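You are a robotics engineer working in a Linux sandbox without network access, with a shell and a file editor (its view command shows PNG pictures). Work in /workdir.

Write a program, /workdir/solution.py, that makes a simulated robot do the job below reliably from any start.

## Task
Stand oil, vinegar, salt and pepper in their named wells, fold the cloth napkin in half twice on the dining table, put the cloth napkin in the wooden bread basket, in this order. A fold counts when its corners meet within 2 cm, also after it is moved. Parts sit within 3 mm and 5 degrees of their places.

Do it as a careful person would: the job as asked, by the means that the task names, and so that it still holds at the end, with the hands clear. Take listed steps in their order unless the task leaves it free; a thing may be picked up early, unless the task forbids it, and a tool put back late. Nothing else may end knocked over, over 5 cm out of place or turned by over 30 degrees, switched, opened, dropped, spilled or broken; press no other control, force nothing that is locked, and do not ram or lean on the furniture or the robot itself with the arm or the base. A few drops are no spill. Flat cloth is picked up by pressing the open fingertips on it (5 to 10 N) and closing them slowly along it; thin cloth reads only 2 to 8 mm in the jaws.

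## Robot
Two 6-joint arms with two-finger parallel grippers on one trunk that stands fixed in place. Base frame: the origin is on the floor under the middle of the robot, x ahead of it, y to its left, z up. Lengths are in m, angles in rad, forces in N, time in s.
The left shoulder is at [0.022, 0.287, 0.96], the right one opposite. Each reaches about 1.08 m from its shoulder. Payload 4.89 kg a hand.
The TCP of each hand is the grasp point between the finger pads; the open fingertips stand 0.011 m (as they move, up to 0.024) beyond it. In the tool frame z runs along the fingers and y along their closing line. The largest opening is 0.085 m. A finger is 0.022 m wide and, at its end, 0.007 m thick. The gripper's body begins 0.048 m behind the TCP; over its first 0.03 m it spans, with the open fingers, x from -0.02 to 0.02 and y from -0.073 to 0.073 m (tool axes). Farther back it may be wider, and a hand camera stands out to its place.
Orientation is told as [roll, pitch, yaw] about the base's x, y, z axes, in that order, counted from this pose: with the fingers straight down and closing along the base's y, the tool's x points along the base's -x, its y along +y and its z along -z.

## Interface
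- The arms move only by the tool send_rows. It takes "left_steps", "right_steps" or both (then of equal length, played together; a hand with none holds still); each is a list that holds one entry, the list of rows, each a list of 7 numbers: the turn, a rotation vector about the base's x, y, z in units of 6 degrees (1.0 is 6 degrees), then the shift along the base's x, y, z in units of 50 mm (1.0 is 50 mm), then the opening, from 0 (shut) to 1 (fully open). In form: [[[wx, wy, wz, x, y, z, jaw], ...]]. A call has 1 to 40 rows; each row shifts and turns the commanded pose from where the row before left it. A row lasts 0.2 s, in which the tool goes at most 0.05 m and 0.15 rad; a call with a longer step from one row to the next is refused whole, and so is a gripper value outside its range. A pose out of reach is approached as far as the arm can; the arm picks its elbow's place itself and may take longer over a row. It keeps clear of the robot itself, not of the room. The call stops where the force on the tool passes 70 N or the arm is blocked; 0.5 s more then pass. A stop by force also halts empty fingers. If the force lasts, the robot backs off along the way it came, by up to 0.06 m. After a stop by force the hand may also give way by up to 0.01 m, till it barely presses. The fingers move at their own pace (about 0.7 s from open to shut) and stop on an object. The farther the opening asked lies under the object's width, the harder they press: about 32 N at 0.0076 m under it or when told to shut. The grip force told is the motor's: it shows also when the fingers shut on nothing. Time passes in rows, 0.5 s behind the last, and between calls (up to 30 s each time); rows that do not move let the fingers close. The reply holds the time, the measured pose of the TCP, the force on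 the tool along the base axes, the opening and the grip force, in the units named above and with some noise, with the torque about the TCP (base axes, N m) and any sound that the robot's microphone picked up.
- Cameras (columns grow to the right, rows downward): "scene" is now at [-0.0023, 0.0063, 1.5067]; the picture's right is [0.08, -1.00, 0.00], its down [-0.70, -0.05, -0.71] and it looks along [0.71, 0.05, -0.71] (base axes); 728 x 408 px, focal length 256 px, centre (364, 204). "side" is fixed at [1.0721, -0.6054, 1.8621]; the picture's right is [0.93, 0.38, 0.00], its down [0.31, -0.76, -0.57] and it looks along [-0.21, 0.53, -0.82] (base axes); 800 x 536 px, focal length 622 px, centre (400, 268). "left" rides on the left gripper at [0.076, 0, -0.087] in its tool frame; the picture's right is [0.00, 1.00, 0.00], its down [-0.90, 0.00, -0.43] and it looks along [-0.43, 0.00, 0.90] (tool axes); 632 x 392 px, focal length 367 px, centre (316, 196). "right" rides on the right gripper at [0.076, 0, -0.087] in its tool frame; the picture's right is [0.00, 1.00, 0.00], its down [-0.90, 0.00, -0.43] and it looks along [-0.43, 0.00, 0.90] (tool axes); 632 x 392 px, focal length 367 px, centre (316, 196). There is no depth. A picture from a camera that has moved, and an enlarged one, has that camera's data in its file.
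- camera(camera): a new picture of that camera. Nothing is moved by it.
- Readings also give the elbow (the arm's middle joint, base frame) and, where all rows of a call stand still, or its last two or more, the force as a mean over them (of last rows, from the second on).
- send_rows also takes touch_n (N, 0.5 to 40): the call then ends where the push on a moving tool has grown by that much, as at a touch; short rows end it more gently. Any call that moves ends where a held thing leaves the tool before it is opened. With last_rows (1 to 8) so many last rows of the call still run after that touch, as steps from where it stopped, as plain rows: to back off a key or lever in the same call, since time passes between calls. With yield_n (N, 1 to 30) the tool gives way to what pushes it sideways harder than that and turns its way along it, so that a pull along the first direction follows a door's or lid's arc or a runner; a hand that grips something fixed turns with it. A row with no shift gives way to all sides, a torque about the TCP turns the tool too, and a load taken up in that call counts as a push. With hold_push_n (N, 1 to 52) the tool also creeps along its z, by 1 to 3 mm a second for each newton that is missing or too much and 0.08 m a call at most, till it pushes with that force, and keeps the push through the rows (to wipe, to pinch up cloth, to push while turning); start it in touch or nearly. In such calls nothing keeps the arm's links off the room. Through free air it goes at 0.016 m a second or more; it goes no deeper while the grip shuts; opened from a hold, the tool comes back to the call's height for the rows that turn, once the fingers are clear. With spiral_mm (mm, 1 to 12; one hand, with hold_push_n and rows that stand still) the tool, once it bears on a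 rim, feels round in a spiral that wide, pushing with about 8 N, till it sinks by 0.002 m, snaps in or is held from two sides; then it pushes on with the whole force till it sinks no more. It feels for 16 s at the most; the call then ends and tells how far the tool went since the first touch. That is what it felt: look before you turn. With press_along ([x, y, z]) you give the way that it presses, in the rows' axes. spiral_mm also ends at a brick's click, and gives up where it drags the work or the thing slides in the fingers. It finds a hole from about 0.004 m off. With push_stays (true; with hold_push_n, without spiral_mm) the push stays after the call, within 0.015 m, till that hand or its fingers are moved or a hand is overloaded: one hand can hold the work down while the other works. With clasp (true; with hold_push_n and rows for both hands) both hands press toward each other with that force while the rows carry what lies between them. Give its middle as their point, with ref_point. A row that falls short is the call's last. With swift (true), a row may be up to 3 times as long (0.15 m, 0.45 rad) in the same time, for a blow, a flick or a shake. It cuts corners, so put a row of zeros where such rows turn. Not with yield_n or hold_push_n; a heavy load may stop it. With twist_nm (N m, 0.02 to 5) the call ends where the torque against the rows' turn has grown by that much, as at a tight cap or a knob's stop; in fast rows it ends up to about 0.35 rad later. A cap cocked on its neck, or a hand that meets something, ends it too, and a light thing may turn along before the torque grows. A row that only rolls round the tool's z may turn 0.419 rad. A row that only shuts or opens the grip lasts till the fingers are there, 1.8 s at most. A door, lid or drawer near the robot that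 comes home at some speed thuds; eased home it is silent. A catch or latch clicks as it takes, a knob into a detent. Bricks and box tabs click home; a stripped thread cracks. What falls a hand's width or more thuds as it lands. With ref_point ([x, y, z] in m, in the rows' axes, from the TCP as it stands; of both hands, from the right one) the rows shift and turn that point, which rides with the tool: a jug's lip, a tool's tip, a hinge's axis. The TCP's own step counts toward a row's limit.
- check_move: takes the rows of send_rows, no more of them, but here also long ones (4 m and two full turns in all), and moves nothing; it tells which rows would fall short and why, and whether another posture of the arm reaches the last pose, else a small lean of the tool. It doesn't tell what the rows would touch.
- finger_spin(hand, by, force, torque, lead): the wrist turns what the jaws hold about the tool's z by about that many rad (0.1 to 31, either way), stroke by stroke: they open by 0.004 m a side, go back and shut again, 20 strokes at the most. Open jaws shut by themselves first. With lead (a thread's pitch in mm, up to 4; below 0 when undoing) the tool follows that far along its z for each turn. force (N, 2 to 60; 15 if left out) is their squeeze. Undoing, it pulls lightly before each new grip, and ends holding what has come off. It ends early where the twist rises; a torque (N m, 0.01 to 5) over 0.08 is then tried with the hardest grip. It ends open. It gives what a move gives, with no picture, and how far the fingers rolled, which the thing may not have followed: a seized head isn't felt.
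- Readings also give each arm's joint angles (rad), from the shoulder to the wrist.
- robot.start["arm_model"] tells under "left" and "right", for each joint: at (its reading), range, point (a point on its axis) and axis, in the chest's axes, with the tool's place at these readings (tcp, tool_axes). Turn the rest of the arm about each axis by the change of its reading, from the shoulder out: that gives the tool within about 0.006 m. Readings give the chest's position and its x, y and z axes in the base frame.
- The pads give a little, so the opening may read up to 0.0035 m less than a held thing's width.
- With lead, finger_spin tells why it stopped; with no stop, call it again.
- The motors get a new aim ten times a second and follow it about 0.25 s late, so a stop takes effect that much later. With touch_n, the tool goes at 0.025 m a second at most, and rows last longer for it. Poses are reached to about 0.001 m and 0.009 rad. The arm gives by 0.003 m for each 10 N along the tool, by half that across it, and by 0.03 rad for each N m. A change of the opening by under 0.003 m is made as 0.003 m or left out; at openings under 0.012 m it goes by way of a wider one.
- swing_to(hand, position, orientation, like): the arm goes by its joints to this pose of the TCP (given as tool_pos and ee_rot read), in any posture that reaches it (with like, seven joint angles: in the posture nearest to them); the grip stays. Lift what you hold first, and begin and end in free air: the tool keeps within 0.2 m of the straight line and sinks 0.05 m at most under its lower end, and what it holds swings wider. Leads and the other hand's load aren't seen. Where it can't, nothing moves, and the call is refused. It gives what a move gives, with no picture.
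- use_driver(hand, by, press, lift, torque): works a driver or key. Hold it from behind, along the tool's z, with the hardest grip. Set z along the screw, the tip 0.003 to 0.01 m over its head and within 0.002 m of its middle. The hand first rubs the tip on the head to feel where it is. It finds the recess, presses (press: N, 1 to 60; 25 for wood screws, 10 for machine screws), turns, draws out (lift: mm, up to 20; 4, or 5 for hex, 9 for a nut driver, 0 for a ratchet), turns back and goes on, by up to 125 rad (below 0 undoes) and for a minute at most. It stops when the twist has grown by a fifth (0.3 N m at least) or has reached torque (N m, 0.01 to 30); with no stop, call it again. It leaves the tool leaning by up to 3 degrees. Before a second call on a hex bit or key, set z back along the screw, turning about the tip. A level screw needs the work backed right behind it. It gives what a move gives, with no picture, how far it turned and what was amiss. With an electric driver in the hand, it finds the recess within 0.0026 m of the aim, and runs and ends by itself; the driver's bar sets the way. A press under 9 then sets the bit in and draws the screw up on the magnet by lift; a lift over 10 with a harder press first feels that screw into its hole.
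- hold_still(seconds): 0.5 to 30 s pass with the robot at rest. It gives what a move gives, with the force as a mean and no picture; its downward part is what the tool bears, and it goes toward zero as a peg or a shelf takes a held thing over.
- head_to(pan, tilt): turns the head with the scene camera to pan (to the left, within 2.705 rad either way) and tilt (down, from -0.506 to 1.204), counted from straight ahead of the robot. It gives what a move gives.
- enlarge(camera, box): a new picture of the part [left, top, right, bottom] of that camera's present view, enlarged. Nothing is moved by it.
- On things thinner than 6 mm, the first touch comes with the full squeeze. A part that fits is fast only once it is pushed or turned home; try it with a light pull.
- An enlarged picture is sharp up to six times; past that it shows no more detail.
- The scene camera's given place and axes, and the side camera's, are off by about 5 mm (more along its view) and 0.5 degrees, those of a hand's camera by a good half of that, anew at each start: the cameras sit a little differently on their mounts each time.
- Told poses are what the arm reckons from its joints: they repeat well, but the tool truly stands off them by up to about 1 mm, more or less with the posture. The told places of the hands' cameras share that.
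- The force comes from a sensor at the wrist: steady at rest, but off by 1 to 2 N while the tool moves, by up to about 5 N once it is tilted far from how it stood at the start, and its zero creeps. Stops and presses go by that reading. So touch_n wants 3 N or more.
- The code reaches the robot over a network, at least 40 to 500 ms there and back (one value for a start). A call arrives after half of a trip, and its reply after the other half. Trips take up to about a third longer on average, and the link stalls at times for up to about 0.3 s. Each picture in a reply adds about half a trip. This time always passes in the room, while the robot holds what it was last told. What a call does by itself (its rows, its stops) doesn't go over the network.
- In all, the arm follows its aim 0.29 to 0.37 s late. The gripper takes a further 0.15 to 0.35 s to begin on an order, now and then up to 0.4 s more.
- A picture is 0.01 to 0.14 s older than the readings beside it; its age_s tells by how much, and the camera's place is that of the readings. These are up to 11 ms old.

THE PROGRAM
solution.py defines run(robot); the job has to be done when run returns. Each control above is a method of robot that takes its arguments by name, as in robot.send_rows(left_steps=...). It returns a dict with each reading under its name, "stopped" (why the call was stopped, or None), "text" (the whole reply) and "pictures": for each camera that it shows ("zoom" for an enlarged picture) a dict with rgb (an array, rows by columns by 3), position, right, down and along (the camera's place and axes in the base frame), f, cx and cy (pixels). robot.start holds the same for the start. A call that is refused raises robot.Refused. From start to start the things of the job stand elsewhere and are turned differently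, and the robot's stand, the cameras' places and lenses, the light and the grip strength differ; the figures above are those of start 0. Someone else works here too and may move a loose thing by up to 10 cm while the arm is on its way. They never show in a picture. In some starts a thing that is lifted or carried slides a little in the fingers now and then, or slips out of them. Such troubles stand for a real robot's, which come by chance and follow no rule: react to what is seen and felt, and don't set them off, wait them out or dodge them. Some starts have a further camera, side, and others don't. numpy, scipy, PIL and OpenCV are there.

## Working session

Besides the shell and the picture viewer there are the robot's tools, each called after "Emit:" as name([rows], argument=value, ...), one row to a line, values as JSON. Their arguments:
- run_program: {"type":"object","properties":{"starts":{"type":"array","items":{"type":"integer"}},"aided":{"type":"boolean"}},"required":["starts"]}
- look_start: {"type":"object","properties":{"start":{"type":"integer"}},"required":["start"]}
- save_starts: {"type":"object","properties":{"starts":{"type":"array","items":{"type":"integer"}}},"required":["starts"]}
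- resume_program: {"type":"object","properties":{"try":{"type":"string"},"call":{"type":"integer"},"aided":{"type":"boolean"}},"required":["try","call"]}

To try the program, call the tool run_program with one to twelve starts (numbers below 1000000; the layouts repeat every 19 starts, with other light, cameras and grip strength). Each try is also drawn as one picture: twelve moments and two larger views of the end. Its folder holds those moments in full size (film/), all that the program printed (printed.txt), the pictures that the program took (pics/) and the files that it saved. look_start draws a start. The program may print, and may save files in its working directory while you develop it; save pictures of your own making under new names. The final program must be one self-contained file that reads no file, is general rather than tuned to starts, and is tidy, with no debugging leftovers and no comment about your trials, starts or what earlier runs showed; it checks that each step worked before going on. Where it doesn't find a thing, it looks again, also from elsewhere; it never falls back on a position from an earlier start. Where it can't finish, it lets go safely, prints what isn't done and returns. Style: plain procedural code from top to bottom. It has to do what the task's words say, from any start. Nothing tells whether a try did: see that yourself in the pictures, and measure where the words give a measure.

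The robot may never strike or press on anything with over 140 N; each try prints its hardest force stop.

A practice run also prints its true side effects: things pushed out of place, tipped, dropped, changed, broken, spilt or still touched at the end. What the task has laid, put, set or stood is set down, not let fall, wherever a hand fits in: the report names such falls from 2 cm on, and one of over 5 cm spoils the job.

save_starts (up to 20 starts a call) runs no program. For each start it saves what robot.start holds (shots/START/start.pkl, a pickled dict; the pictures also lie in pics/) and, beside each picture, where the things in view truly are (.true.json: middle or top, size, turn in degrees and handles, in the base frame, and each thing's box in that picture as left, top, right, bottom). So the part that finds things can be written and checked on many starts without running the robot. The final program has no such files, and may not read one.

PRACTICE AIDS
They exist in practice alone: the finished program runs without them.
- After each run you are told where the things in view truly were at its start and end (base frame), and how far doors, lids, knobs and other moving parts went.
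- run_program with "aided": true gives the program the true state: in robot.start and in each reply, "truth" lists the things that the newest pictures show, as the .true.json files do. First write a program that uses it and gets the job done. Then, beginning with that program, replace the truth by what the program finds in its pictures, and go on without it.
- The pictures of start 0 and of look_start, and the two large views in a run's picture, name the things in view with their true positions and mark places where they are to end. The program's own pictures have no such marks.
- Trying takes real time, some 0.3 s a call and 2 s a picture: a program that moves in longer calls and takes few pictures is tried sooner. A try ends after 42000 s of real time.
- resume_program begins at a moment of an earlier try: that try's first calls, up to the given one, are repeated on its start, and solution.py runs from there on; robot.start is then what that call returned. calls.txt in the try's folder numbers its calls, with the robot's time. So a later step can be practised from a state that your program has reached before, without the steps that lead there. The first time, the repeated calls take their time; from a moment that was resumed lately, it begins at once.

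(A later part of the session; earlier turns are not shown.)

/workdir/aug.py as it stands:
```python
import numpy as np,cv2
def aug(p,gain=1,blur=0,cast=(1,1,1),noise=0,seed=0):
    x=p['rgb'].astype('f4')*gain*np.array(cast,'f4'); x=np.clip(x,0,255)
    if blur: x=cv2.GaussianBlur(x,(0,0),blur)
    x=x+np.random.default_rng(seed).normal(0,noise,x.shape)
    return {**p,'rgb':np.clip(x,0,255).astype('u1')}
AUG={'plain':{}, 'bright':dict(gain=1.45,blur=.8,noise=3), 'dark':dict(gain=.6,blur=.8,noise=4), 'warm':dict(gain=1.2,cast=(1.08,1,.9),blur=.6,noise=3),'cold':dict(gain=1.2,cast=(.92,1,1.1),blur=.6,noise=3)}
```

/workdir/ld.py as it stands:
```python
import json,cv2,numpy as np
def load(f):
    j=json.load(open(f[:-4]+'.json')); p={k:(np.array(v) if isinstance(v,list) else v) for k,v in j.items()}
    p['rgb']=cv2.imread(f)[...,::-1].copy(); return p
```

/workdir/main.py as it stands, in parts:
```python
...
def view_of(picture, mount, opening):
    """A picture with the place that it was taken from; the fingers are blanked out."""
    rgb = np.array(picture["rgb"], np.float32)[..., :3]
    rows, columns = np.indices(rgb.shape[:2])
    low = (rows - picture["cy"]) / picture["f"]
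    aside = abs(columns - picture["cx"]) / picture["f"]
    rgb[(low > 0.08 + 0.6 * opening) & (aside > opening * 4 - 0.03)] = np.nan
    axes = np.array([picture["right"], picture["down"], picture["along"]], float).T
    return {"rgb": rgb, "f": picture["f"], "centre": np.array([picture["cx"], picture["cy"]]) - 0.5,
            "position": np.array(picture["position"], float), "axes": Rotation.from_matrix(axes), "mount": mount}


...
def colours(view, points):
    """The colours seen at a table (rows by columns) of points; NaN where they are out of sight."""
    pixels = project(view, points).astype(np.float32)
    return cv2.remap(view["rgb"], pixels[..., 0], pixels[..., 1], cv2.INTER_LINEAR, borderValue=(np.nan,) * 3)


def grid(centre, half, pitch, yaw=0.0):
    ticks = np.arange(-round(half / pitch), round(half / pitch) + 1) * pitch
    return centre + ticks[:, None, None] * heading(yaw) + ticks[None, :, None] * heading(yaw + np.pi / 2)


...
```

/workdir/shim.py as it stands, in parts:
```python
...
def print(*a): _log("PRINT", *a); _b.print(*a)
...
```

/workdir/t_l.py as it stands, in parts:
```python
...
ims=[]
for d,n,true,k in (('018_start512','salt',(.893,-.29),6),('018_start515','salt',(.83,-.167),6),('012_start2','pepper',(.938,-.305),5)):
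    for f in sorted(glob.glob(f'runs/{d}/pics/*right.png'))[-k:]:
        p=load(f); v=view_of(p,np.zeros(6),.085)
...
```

```bash
cd /workdir && python3 t_l.py; python3 -c "
import cv2;print(cv2.imread('my/a.png').shape)"
```

```text
start512/pics/123_right.png 0.07 [-0.128  0.196] -54 others: 0.16 0.04 0.95 1.6s
start512/pics/125_right.png 0.0 
start512/pics/127_right.png 1.0 [0.023 0.221] -100 others: 0.11 0.08 1.0 1.1s
start512/pics/129_right.png 0.19 [0.036 0.255] 72 others: 0.14 0.1 0.99 1.1s
start512/pics/132_right.png 1.0 [0.019 0.232] -100 others: 0.16 0.15 0.97 1.5s
start512/pics/134_right.png 1.0 [-0.136  0.208] -92 others: 0.3 0.27 1.0 1.3s
start515/pics/137_right.png 0.53 [-0.08   0.069] -54 others: 0.23 0.03 0.63 1.7s
start515/pics/140_right.png 1.0 [0.098 0.089] -88 others: 0.03 0.02 0.4 1.4s
start515/pics/142_right.png 1.0 [0.087 0.093] -102 others: 0.14 0.06 0.87 1.2s
start515/pics/144_right.png 0.0 
start515/pics/146_right.png 1.0 [0.082 0.103] -102 others: 0.22 0.13 0.7 1.6s
start515/pics/149_right.png 1.0 [-0.076  0.079] -94 others: 0.39 0.29 0.18 1.2s
start2/pics/129_right.png 0.95 [0.039 0.038] -120 others: 0.0 0.01 0.07 1.4s
start2/pics/131_right.png 1.0 [0.14 0.06] -192 others: 0.25 0.13 1.0 1.3s
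start2/pics/133_right.png 1.0 [ 0.054 -0.047] -192 others: 0.23 0.12 0.17 1.3s
start2/pics/136_right.png 1.0 [-0.064  0.196] 0 others: 0.26 0.2 1.0 1.4s
start2/pics/138_right.png 1.0 [0.142 0.058] -192 others: 0.4 0.32 1.0 1.0s
(964, 1928, 3)
```

```bash
cd /workdir && python3 - <<'E'
import glob
from main import *
from ld import load
ims=[]
for d,n,true,k in (('018_start512','salt',(.893,-.29),8),('018_start515','salt',(.83,-.167),8),('012_start2','pepper',(.938,-.305),8)):
    for f in sorted(glob.glob(f'runs/{d}/pics/*right.png'))[-k:]:
        v=view_of(load(f),np.zeros(6),.085)
        P=grid(np.array([*true,.786]),.08,.08/110,0)[::-1,::-1]; im=np.nan_to_num(colours(v,P)).astype('u1').copy()
        cv2.putText(im,f[-13:-10]+' %.2f %.2f %.2f'%tuple(v['position']),(2,12),0,.4,(255,255,0),1); ims.append(im)
cv2.imwrite('my/a.png',np.vstack([np.hstack(ims[i:i+8]) for i in range(0,len(ims),8)])[...,::-1])
E
grep -h MOVED runs/*/log.txt | cut -c1-140
```

```text
    MOVED pepper [ 0.8518 -0.2878  0.8581] [ 0.8515 -0.2878  0.8395] ([0.92, -0.274, 0.803], 0)
    MOVED salt [ 0.925  -0.1943  0.8694] [ 0.9255 -0.1942  0.839 ] ([0.893, -0.29, 0.786], 90)
    MOVED salt [ 0.9246 -0.1949  0.8733] [ 0.9252 -0.1943  0.8431] ([0.83, -0.167, 0.786], 90)
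    MOVED pepper [ 0.8496 -0.2862  0.8568] [ 0.8502 -0.2856  0.8383] ([0.911, -0.25, 0.803], 0)
    MOVED salt [ 0.9251 -0.1941  0.8702] [ 0.9255 -0.1943  0.8406] ([0.843, -0.233, 0.803], 0)
    MOVED salt [ 0.9261 -0.1951  0.8712] [ 0.9252 -0.1959  0.8411] ([0.837, -0.189, 0.803], 0)
    MOVED salt [ 0.8379 -0.1901  0.8151] [ 0.8375 -0.1901  0.8405] ([0.837, -0.189, 0.803], 0)
```

View /workdir/my/a.png

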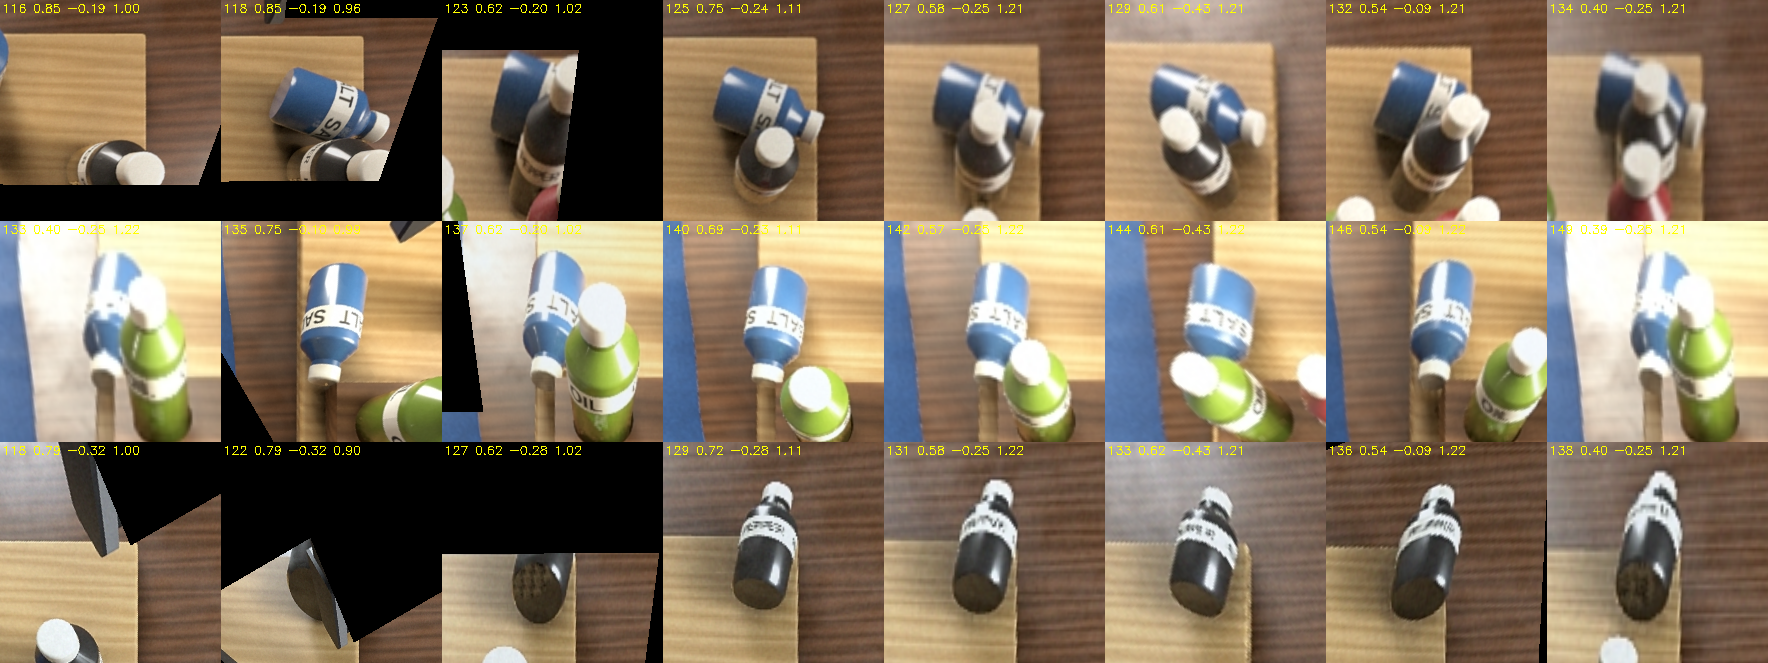

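```bash
cd /workdir && ls && wc -l main.py && cat mk.sh
```

```text
__pycache__
an.py
aug.py
chk.py
dev.py
exp.py
exp019.py
expc.py
expf2.py
expg.py
expq.py
ld.py
main.py
mk.sh
mont.py
my
ph.py
pics
q.py
qt.py
res.sh
rs.py
runs
shim.py
shots
show.sh
solution.py
start0
t_177.py
t_b.py
t_ba.py
t_c.py
t_col.py
t_geo.py
t_l.py
t_lab.py
t_main.py
t_nap.py
t_plan.py
t_survey.py
t_v.py
t_w.py
t_wells.py
tops.py
vis.py
1074 main.py
#!/bin/bash
# mk.sh EXPFILE "python lines"
(cat main.py shim.py $1; echo "$2") > solution.py
```

```bash
cd /workdir && sed -n 1,420p main.py
```

```text
"""Stand oil, vinegar, salt and pepper in their wells, fold the napkin in half twice and lay it in the basket.

Everything is found and measured with the two hand cameras. A hand's turn is counted from "fingers straight
down, closing along y"; the hand's own axes are then ahead, left and up. Lengths are in m, angles in rad.
"""
from itertools import chain

import cv2
import numpy as np
from scipy.optimize import least_squares
from scipy.spatial.transform import Rotation

UP = np.array([0.0, 0.0, 1.0])
HANDS = ("left", "right")

# The hands.
WIDE = 0.085
BOTTLE_OPENING = 0.060
FINGERTIP = 0.0245                            # the shut fingertips stand this far beyond the TCP
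CAMERA = np.array([-0.076, 0.0, 0.087])       # from the TCP, in the hand's axes
CLEAR_SIGHT = np.array([0.31, 0.0, -0.95])    # through the middle of the part of the picture that no finger hides

# The things.
USUAL_TABLE_HEIGHT = 0.75                     # only to aim the first looks; the height is then measured
BOTTLE_HEIGHT = {"oil": 0.099, "vinegar": 0.099, "salt": 0.074, "pepper": 0.074}
BOTTLE_RADIUS, CAP_RADIUS, CAP_HEIGHT = 0.020, 0.0109, 0.0092
WELL_RADIUS, WELL_DEPTH, WELL_TO_LABEL = 0.021, 0.018, 0.032
STAND_HEIGHT, BOARD_HEIGHT = 0.026, 0.016
STAND_COLOUR = np.array([125, 94, 68])        # in white light; the labels' colours are judged against it
LABEL_HUE = {"oil": 1.43, "vinegar": -0.28, "salt": 3.7}    # the pepper's label is black
CLOTH_BLUENESS = 0.13
BASKET_HALF, BASKET_WALL, BASKET_HEIGHT, BASKET_FLOOR = 0.115, 0.008, 0.040, 0.004

# The cloth. The opening sets how much of it is drawn up between the fingers.
FIRST_PINCH, SECOND_PINCH, CARRY_PINCH = 0.038, 0.065, 0.042
SECOND_SHIFT, SECOND_SKEW = -0.001, 0.028     # make up for the upper half's longer way round the fold

# Spots that a hand looks at, with its yaw, to search the part of the table that the arms can reach.
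SEARCH = {"left": [((0.80, 0.15), 0.0), ((0.78, 0.35), 0.0), ((0.75, -0.03), -0.4), ((0.62, 0.20), 0.0)],
          "right": [((0.80, -0.25), 0.0), ((0.80, -0.30), 0.6), ((0.75, 0.00), 0.4), ((0.62, -0.25), 0.0)]}

state = {}


class Stuck(Exception):
    """A step could not be done."""


# ---------------------------------------------------------------- geometry

def unit(vector):
    return vector / np.linalg.norm(vector)


def level(vector):
    return np.asarray(vector) * [1, 1, 0]


def heading(angle):
    angle = np.asarray(angle, float)
    return np.stack([np.cos(angle), np.sin(angle), 0 * angle], -1)


def bearing(vector):
    return np.arctan2(vector[..., 1], vector[..., 0])


def ring(count):
    return heading(np.arange(count) * 2 * np.pi / count)


def at_height(point, z):
    return np.array([point[0], point[1], z])


def facing(yaw=0.0, lean=0.0):
    """A hand's turn; a positive lean points the fingers ahead."""
    return Rotation.from_euler("ZY", [yaw, -lean])


def tilted(rotation, direction, tilt):
    """A hand's turn with the wrist tipped toward a level direction."""
    return Rotation.from_rotvec(np.cross(UP, direction) * tilt) * rotation


# ---------------------------------------------------------------- moving

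def reading(hand, name):
    return state["reply"][f"{hand}_{name}"]


def tcp(hand):
    return np.array(reading(hand, "tool_pos"))


def turn(hand):
    return Rotation.from_euler("xyz", reading(hand, "ee_rot"))


def spare_reach(hand, place, rotation):
    """How much of the upper arm's and the forearm's length is left with the TCP in this pose."""
    x, y, z = np.moveaxis(place + rotation.apply(UP) * 0.242 - state["shoulder"][hand], -1, 0)
    return 0.813 - np.hypot(np.sqrt(np.maximum(x ** 2 + y ** 2 - 0.134 ** 2, 0.0)) - 0.1, z)


def within_reach(hand, place, rotation):
    while spare_reach(hand, place, rotation) < 0.002 and np.linalg.norm(level(place)) > 0.4:
        place = place - 0.002 * unit(level(place - state["shoulder"][hand]))
    return place


def follow(paths, **options):
    """Play a list of (place, turn, opening) for each hand, a row each. Returns why it stopped, or None."""
    rows = {hand: [] for hand in paths}
    last = {hand: (tcp(hand), turn(hand)) for hand in paths}
    for poses in zip(*paths.values()):
        legs = {hand: (pose[0] - last[hand][0], (pose[1] * last[hand][1].inv()).as_rotvec())
                for hand, pose in zip(paths, poses)}
        cuts = 1 + int(max(max(np.linalg.norm(shift) / 0.045, np.linalg.norm(spin) / 0.14)
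                           for shift, spin in legs.values()))
        for hand, pose in zip(paths, poses):
            shift, spin = legs[hand]
            row = [*spin / cuts / np.radians(6), *shift / cuts / 0.05, min(pose[2] / WIDE, 1.0)]
            rows[hand] += [[float(value) for value in row]] * cuts
            last[hand] = pose
            state["opening"][hand] = pose[2]
    for first in range(0, max(map(len, rows.values())), 40):
        steps = {f"{hand}_steps": [rows[hand][first:first + 40]] for hand in rows}
        state["reply"] = state["robot"].send_rows(**steps, **options)
        if state["reply"]["stopped"]:
            break
    return state["reply"]["stopped"]


def slide(goals, step=0.04, spin_step=0.12, **options):
    """Move each hand straight to its (place, turn, opening); None keeps the opening. Returns why it stopped."""
    spins = {hand: (goal[1] * turn(hand).inv()).as_rotvec() for hand, goal in goals.items()}
    count = 1 + int(max(max(np.linalg.norm(goal[0] - tcp(hand)) / step, np.linalg.norm(spins[hand]) / spin_step)
                        for hand, goal in goals.items()))
    paths = {}
    for hand, (place, _, opening) in goals.items():
        opening = state["opening"][hand] if opening is None else opening
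        paths[hand] = [(tcp(hand) + (place - tcp(hand)) * part, Rotation.from_rotvec(spins[hand] * part) * turn(hand),
                        opening) for part in np.arange(1, count + 1) / count]
    return follow(paths, **options)


def travel(goals, step=0.04):
    """Move empty hands through free air, and make sure that they arrive."""
    for _ in range(3):
        slide(goals, step)
        if all(np.linalg.norm(tcp(hand) - goal[0]) < 0.004 for hand, goal in goals.items()):
            return
    raise Stuck("a hand did not get where it was sent")


def set_opening(hand, opening):
    follow({hand: [(tcp(hand), turn(hand), opening)]})


def rise(*hands):
    """Take the hands up to where their fingers clear everything on the table."""
    z = state["table"] + 0.165
    goals = {hand: (within_reach(hand, at_height(tcp(hand), z), turn(hand)), turn(hand), None)
             for hand in hands if tcp(hand)[2] < z - 0.02}
    if goals:
        travel(goals, step=0.03)


def park(*hands):
    rise(*hands)
    travel({hand: (at_height(state["shoulder"][hand] + [0.52, 0, 0], state["table"] + 0.3), facing(), WIDE)
            for hand in hands})


# ---------------------------------------------------------------- cameras

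def view_of(picture, mount, opening):
    """A picture with the place that it was taken from; the fingers are blanked out."""
    rgb = np.array(picture["rgb"], np.float32)[..., :3]
    rows, columns = np.indices(rgb.shape[:2])
    low = (rows - picture["cy"]) / picture["f"]
    aside = abs(columns - picture["cx"]) / picture["f"]
    rgb[(low > 0.08 + 0.6 * opening) & (aside > opening * 4 - 0.03)] = np.nan
    axes = np.array([picture["right"], picture["down"], picture["along"]], float).T
    return {"rgb": rgb, "f": picture["f"], "centre": np.array([picture["cx"], picture["cy"]]) - 0.5,
            "position": np.array(picture["position"], float), "axes": Rotation.from_matrix(axes), "mount": mount}


def look(hand):
    picture = state["robot"].camera(camera=hand)["pictures"][hand]
    return view_of(picture, state["mount"][hand], reading(hand, "grip_width"))


def look_at(hand, spot, distance, yaw=0.0, lean=0.0):
    rotation = facing(yaw, lean)
    place = spot - rotation.apply(CAMERA + CLEAR_SIGHT * distance)
    place[2] = max(place[2], state["table"] + 0.165)
    rise(hand)
    travel({hand: (within_reach(hand, place, rotation), rotation, WIDE)})
    return look(hand)


def searching(hand, z):
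    """Views of the table from one place after another, each with the spot that it is aimed at."""
    for spot, yaw in SEARCH[hand]:
        spot = at_height(spot, z)
        yield look_at(hand, spot, 0.5, yaw, 0.15), spot


def eye(view):
    """The camera's place and axes, corrected by how it sits on its mount."""
    return (view["position"] + view["axes"].apply(view["mount"][:3]),
            (view["axes"] * Rotation.from_rotvec(view["mount"][3:])).as_matrix())


def project(view, points):
    place, axes = eye(view)
    local = (points - place) @ axes
    return view["centre"] + view["f"] * local[..., :2] / np.maximum(local[..., 2:], 1e-3)


def on_plane(view, pixels, z):
    place, axes = eye(view)
    rays = np.concatenate([(pixels - view["centre"]) / view["f"], np.ones_like(pixels[..., :1])], -1) @ axes.T
    return place + rays * (z - place[2]) / rays[..., 2:]


def colours(view, points):
    """The colours seen at a table (rows by columns) of points; NaN where they are out of sight."""
    pixels = project(view, points).astype(np.float32)
    return cv2.remap(view["rgb"], pixels[..., 0], pixels[..., 1], cv2.INTER_LINEAR, borderValue=(np.nan,) * 3)


def grid(centre, half, pitch, yaw=0.0):
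    ticks = np.arange(-round(half / pitch), round(half / pitch) + 1) * pitch
    return centre + ticks[:, None, None] * heading(yaw) + ticks[None, :, None] * heading(yaw + np.pi / 2)


def peaks(points, score, least, most=6):
    """The points where the score is highest nearby, best first."""
    score = np.nan_to_num(score).astype(np.float32)
    best = (score == cv2.dilate(score, np.ones((15, 15), np.uint8))) & (score > least)
    return points[best][np.argsort(-score[best])[:most]]


def radial_edges(view, centres, radius, span, rising):
    """Where the brightness steps on each spoke of a circle, and on which spokes it does so clearly."""
    spokes = ring(len(centres))
    radii = radius + np.arange(-span, span, 0.0001)
    light = colours(view, centres[:, None] + spokes[:, None] * radii[:, None])
    light = light.mean(-1) if rising else -light.min(-1)
    slope = np.nan_to_num(np.gradient(cv2.GaussianBlur(light, (0, 0), sigmaX=3.5, sigmaY=0.01), axis=1))
    where, strength = slope.argmax(1), slope.max(1)
    clear = (where > 0) & (where < len(radii) - 1) & (strength > max(0.3 * np.percentile(strength, 75), 0.2))
    return centres + spokes * radii[where, None], clear


def calibrate(hand, views, marks, measure):
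    """Find how a camera sits on its mount from several views of marks on one level plane; returns the marks."""
    marks = np.array(marks)
    for _ in range(2):
        seen = [(view, index, measure(view, mark)) for view in views for index, mark in enumerate(marks)]
        seen = [(view, index, project(view, point)) for view, index, point in seen if point is not None]

        def unpack(values):
            return np.c_[values[7:].reshape(-1, 2), np.full(len(marks), values[6])]

        def misses(values):
            points = unpack(values)
            pixels = [project({**view, "mount": values[:6]}, points[index]) - pixel for view, index, pixel in seen]
            return np.r_[np.ravel(pixels) / 0.3, values[:3] / 0.003, values[3:6] / 0.005]

        if len(seen) < 2.5 * len(marks):
            return None
        fit = least_squares(misses, np.r_[state["mount"][hand], marks[0, 2], marks[:, :2].ravel()],
                            x_scale=0.001, loss="soft_l1", f_scale=2)
        marks = unpack(fit.x)
        for view in views:
            view["mount"] = fit.x[:6]
    if np.median(abs(fit.fun)) > 3:
        return None
    state["mount"][hand] = fit.x[:6]
    return marks


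# ---------------------------------------------------------------- seeing wells and bottles

def chroma(rgb):
    """Colours as complex numbers: the angle is the hue, and the length is zero for greys."""
    return rgb @ [2, -1 + 1.732j, -1 - 1.732j] * (1 / (rgb.sum(-1) + 1))


def tinted(rgb, name):
    """Where the colour is that of the named bottle."""
    red, green, blue = np.moveaxis(rgb + 8, -1, 0)
    if name == "oil":
        return (green > 1.02 * red) & (green > 1.25 * blue)
    if name == "vinegar":
        return (red > 1.4 * green) & (green - blue < 0.3 * (red - green))
    if name == "salt":
        return (blue > 1.35 * red) & (blue > 1.08 * green)
    return (rgb.max(-1) < 150) & (red < 1.7 * blue) & (blue <= 1.35 * red) & (abs(red / green - 1.07) < 0.26)


def well_centre(view, guess):
    """The middle of the well's mouth near the guess, or None."""
    centre, radius = guess, WELL_RADIUS
    for span in (0.007, 0.002):
        edge, clear = radial_edges(view, np.tile(centre, (72, 1)), radius, span, rising=True)
        if clear.sum() < 40:
            return None
        fit = least_squares(lambda values: np.linalg.norm(edge[clear, :2] - values[:2], axis=1) - values[2],
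                            [*centre[:2], radius], x_scale=0.001, loss="cauchy", f_scale=0.0003, gtol=None)
        centre, radius = at_height(fit.x, centre[2]), fit.x[2]
    return centre if (abs(fit.fun) < 0.0005).sum() > 52 and abs(radius - WELL_RADIUS) < 0.002 else None


def label_likeness(view, mouth):
    """For each name, how much of a strip beside the well looks like its label: its colour, lettered in white."""
    out, along = np.meshgrid(WELL_TO_LABEL + np.linspace(-0.0055, 0.0055, 8), np.linspace(-0.023, 0.023, 30))
    strips = ring(90)[:, None] * out.reshape(-1, 1) + np.cross(UP, ring(90))[:, None] * along.reshape(-1, 1)
    wood = colours(view, (mouth + ring(36) * (WELL_RADIUS + 0.0025))[None])[0]
    rgb = colours(view, mouth + strips) * STAND_COLOUR / np.nanmedian(wood, 0)
    pale = abs(chroma(rgb)) < 0.2
    lettered = (pale & (rgb.min(-1) > 105)).mean(1) > 0.05
    tints = {name: (abs(chroma(rgb)) > 0.12) & (abs(np.angle(chroma(rgb) * np.exp(-1j * hue))) < 0.56)
             for name, hue in LABEL_HUE.items()}
    tints["pepper"] = pale & (rgb.max(-1) < 105)
    return {name: ((tint | pale).mean(1) * (tint.mean(1) > 0.2) * lettered).max() for name, tint in tints.items()}


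def see_mouths(view, around, half):
    """The middles of the empty wells in view."""
    pitch = 0.0015
    points = grid(around, half, pitch)
    light = cv2.GaussianBlur(np.log(colours(view, points).mean(-1) + 10), (0, 0), 0.8)

    def beside(offset):
        return np.roll(light, tuple(-np.round(offset[:2] / pitch).astype(int)), (0, 1))

    steps = [beside(spoke * (WELL_RADIUS + 0.0025)) - beside(spoke * (WELL_RADIUS - 0.003)) for spoke in ring(24)]
    mouths = [well_centre(view, point) for point in peaks(points, np.sort(np.nan_to_num(steps), 0)[4], 0.12)]
    return [mouth for mouth in mouths if mouth is not None]


def see_wells(views, around, half):
    """The empty wells in these views, by the name on the label beside each."""
    found = [(share, name, mouth) for view in views for mouth in see_mouths(view, around, half)
             for name, share in label_likeness(view, mouth).items() if share > 0.7]
    wells = {}
    for _, name, mouth in sorted(found, key=lambda entry: -entry[0]):
        if name not in wells and all(np.linalg.norm(mouth - other) > WELL_RADIUS for other in wells.values()):
            wells[name] = mouth
    return wells


def fit_cap(views, top):
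    """The middle of a cap's top, from its outline (the lower rim on the camera's side, the upper beyond), or None."""
    for span in (0.005, 0.0025, 0.0015):
        outlines = []
        for view in views:
            near = ring(72) @ (eye(view)[0] - top) > 0
            edge, clear = radial_edges(view, top - UP * CAP_HEIGHT * near[:, None], CAP_RADIUS, span, rising=False)
            if clear.sum() < 24:
                return None
            outlines.append((view, project(view, edge[clear]), CAP_HEIGHT * near[clear, None]))

        def misses(middle):
            edge = np.concatenate([on_plane(view, pixels, middle[2] - drop) for view, pixels, drop in outlines])
            return np.linalg.norm(edge[:, :2] - middle[:2], axis=1) - CAP_RADIUS

        fit = least_squares(misses, top, bounds=(top - 0.04, top + 0.04), x_scale=0.001, loss="cauchy",
                            f_scale=0.0003, gtol=None)
        top = fit.x
    return top if (abs(fit.fun) < 0.0007).sum() > 30 * len(views) else None


def shoulder_colours(view, tops, spread):
    """For each of the bottle tops, the colours along the side of its shoulder that faces the camera."""
    toward = bearing(eye(view)[0] - tops)[:, None]
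    return colours(view, tops[:, None] + heading(toward + np.linspace(-spread, spread, 12)) * 0.0155 - UP * 0.019)


def bottle_likeness(view, name, tops):
    """For each of the points, how much it looks like the top of a white cap on the named bottle's shoulder."""
    cap, shoulder = colours(view, tops[:, None] + ring(8) * 0.007), shoulder_colours(view, tops, 1.7)
    contrast = np.nan_to_num(cap.min(-1)).min(1) - np.nan_to_num(shoulder.min(-1), nan=255).mean(1)
    return np.clip(contrast / 150, 0, None) * tinted(shoulder, name).mean(1)


def see_bottle(view, name, around, half):
    """The top of the named bottle, taken to be at the height of `around`, or None."""
    points = grid(around, half, 0.0025)
    likeness = bottle_likeness(view, name, points.reshape(-1, 3)).reshape(points.shape[:2])
    for guess in peaks(points, likeness, 0.15):
        top = fit_cap([view], guess)
        if top is not None and abs(top[2] - around[2]) < 0.035 and bottle_likeness(view, name, top[None])[0] > 0.15:
            return on_plane(view, project(view, top), around[2])
    return None


def see_lying(view, name, around, half):
    """The middle of the named bottle lying on its side, and the bearing of its cap; or None."""
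    end = BOTTLE_HEIGHT[name] / 2

    def best_match(centre, reach, pitch, yaws):
        found = []
        for yaw in yaws:
            points = grid(centre, reach + end, pitch, yaw)
            rgb = colours(view, points)
            tint, white = tinted(rgb, name), (abs(chroma(rgb)) < 0.22) & (rgb.min(-1) > 90)

            def share(image, first, last, width):
                window = (int(width / pitch) | 1, int((last - first) / pitch) | 1)
                mean = cv2.blur(image.astype(np.float32), window, borderType=cv2.BORDER_CONSTANT)
                return np.roll(mean, -round((first + last) / 2 / pitch), 0)

            score = (share(tint, -end, 0.02 - end, 0.04) * share(tint, end - 0.032, end - 0.016, 0.034)
                     * share(tint | white, -end, end - 0.025, 0.04) * share(white, end - 0.01, end, 0.022))
```

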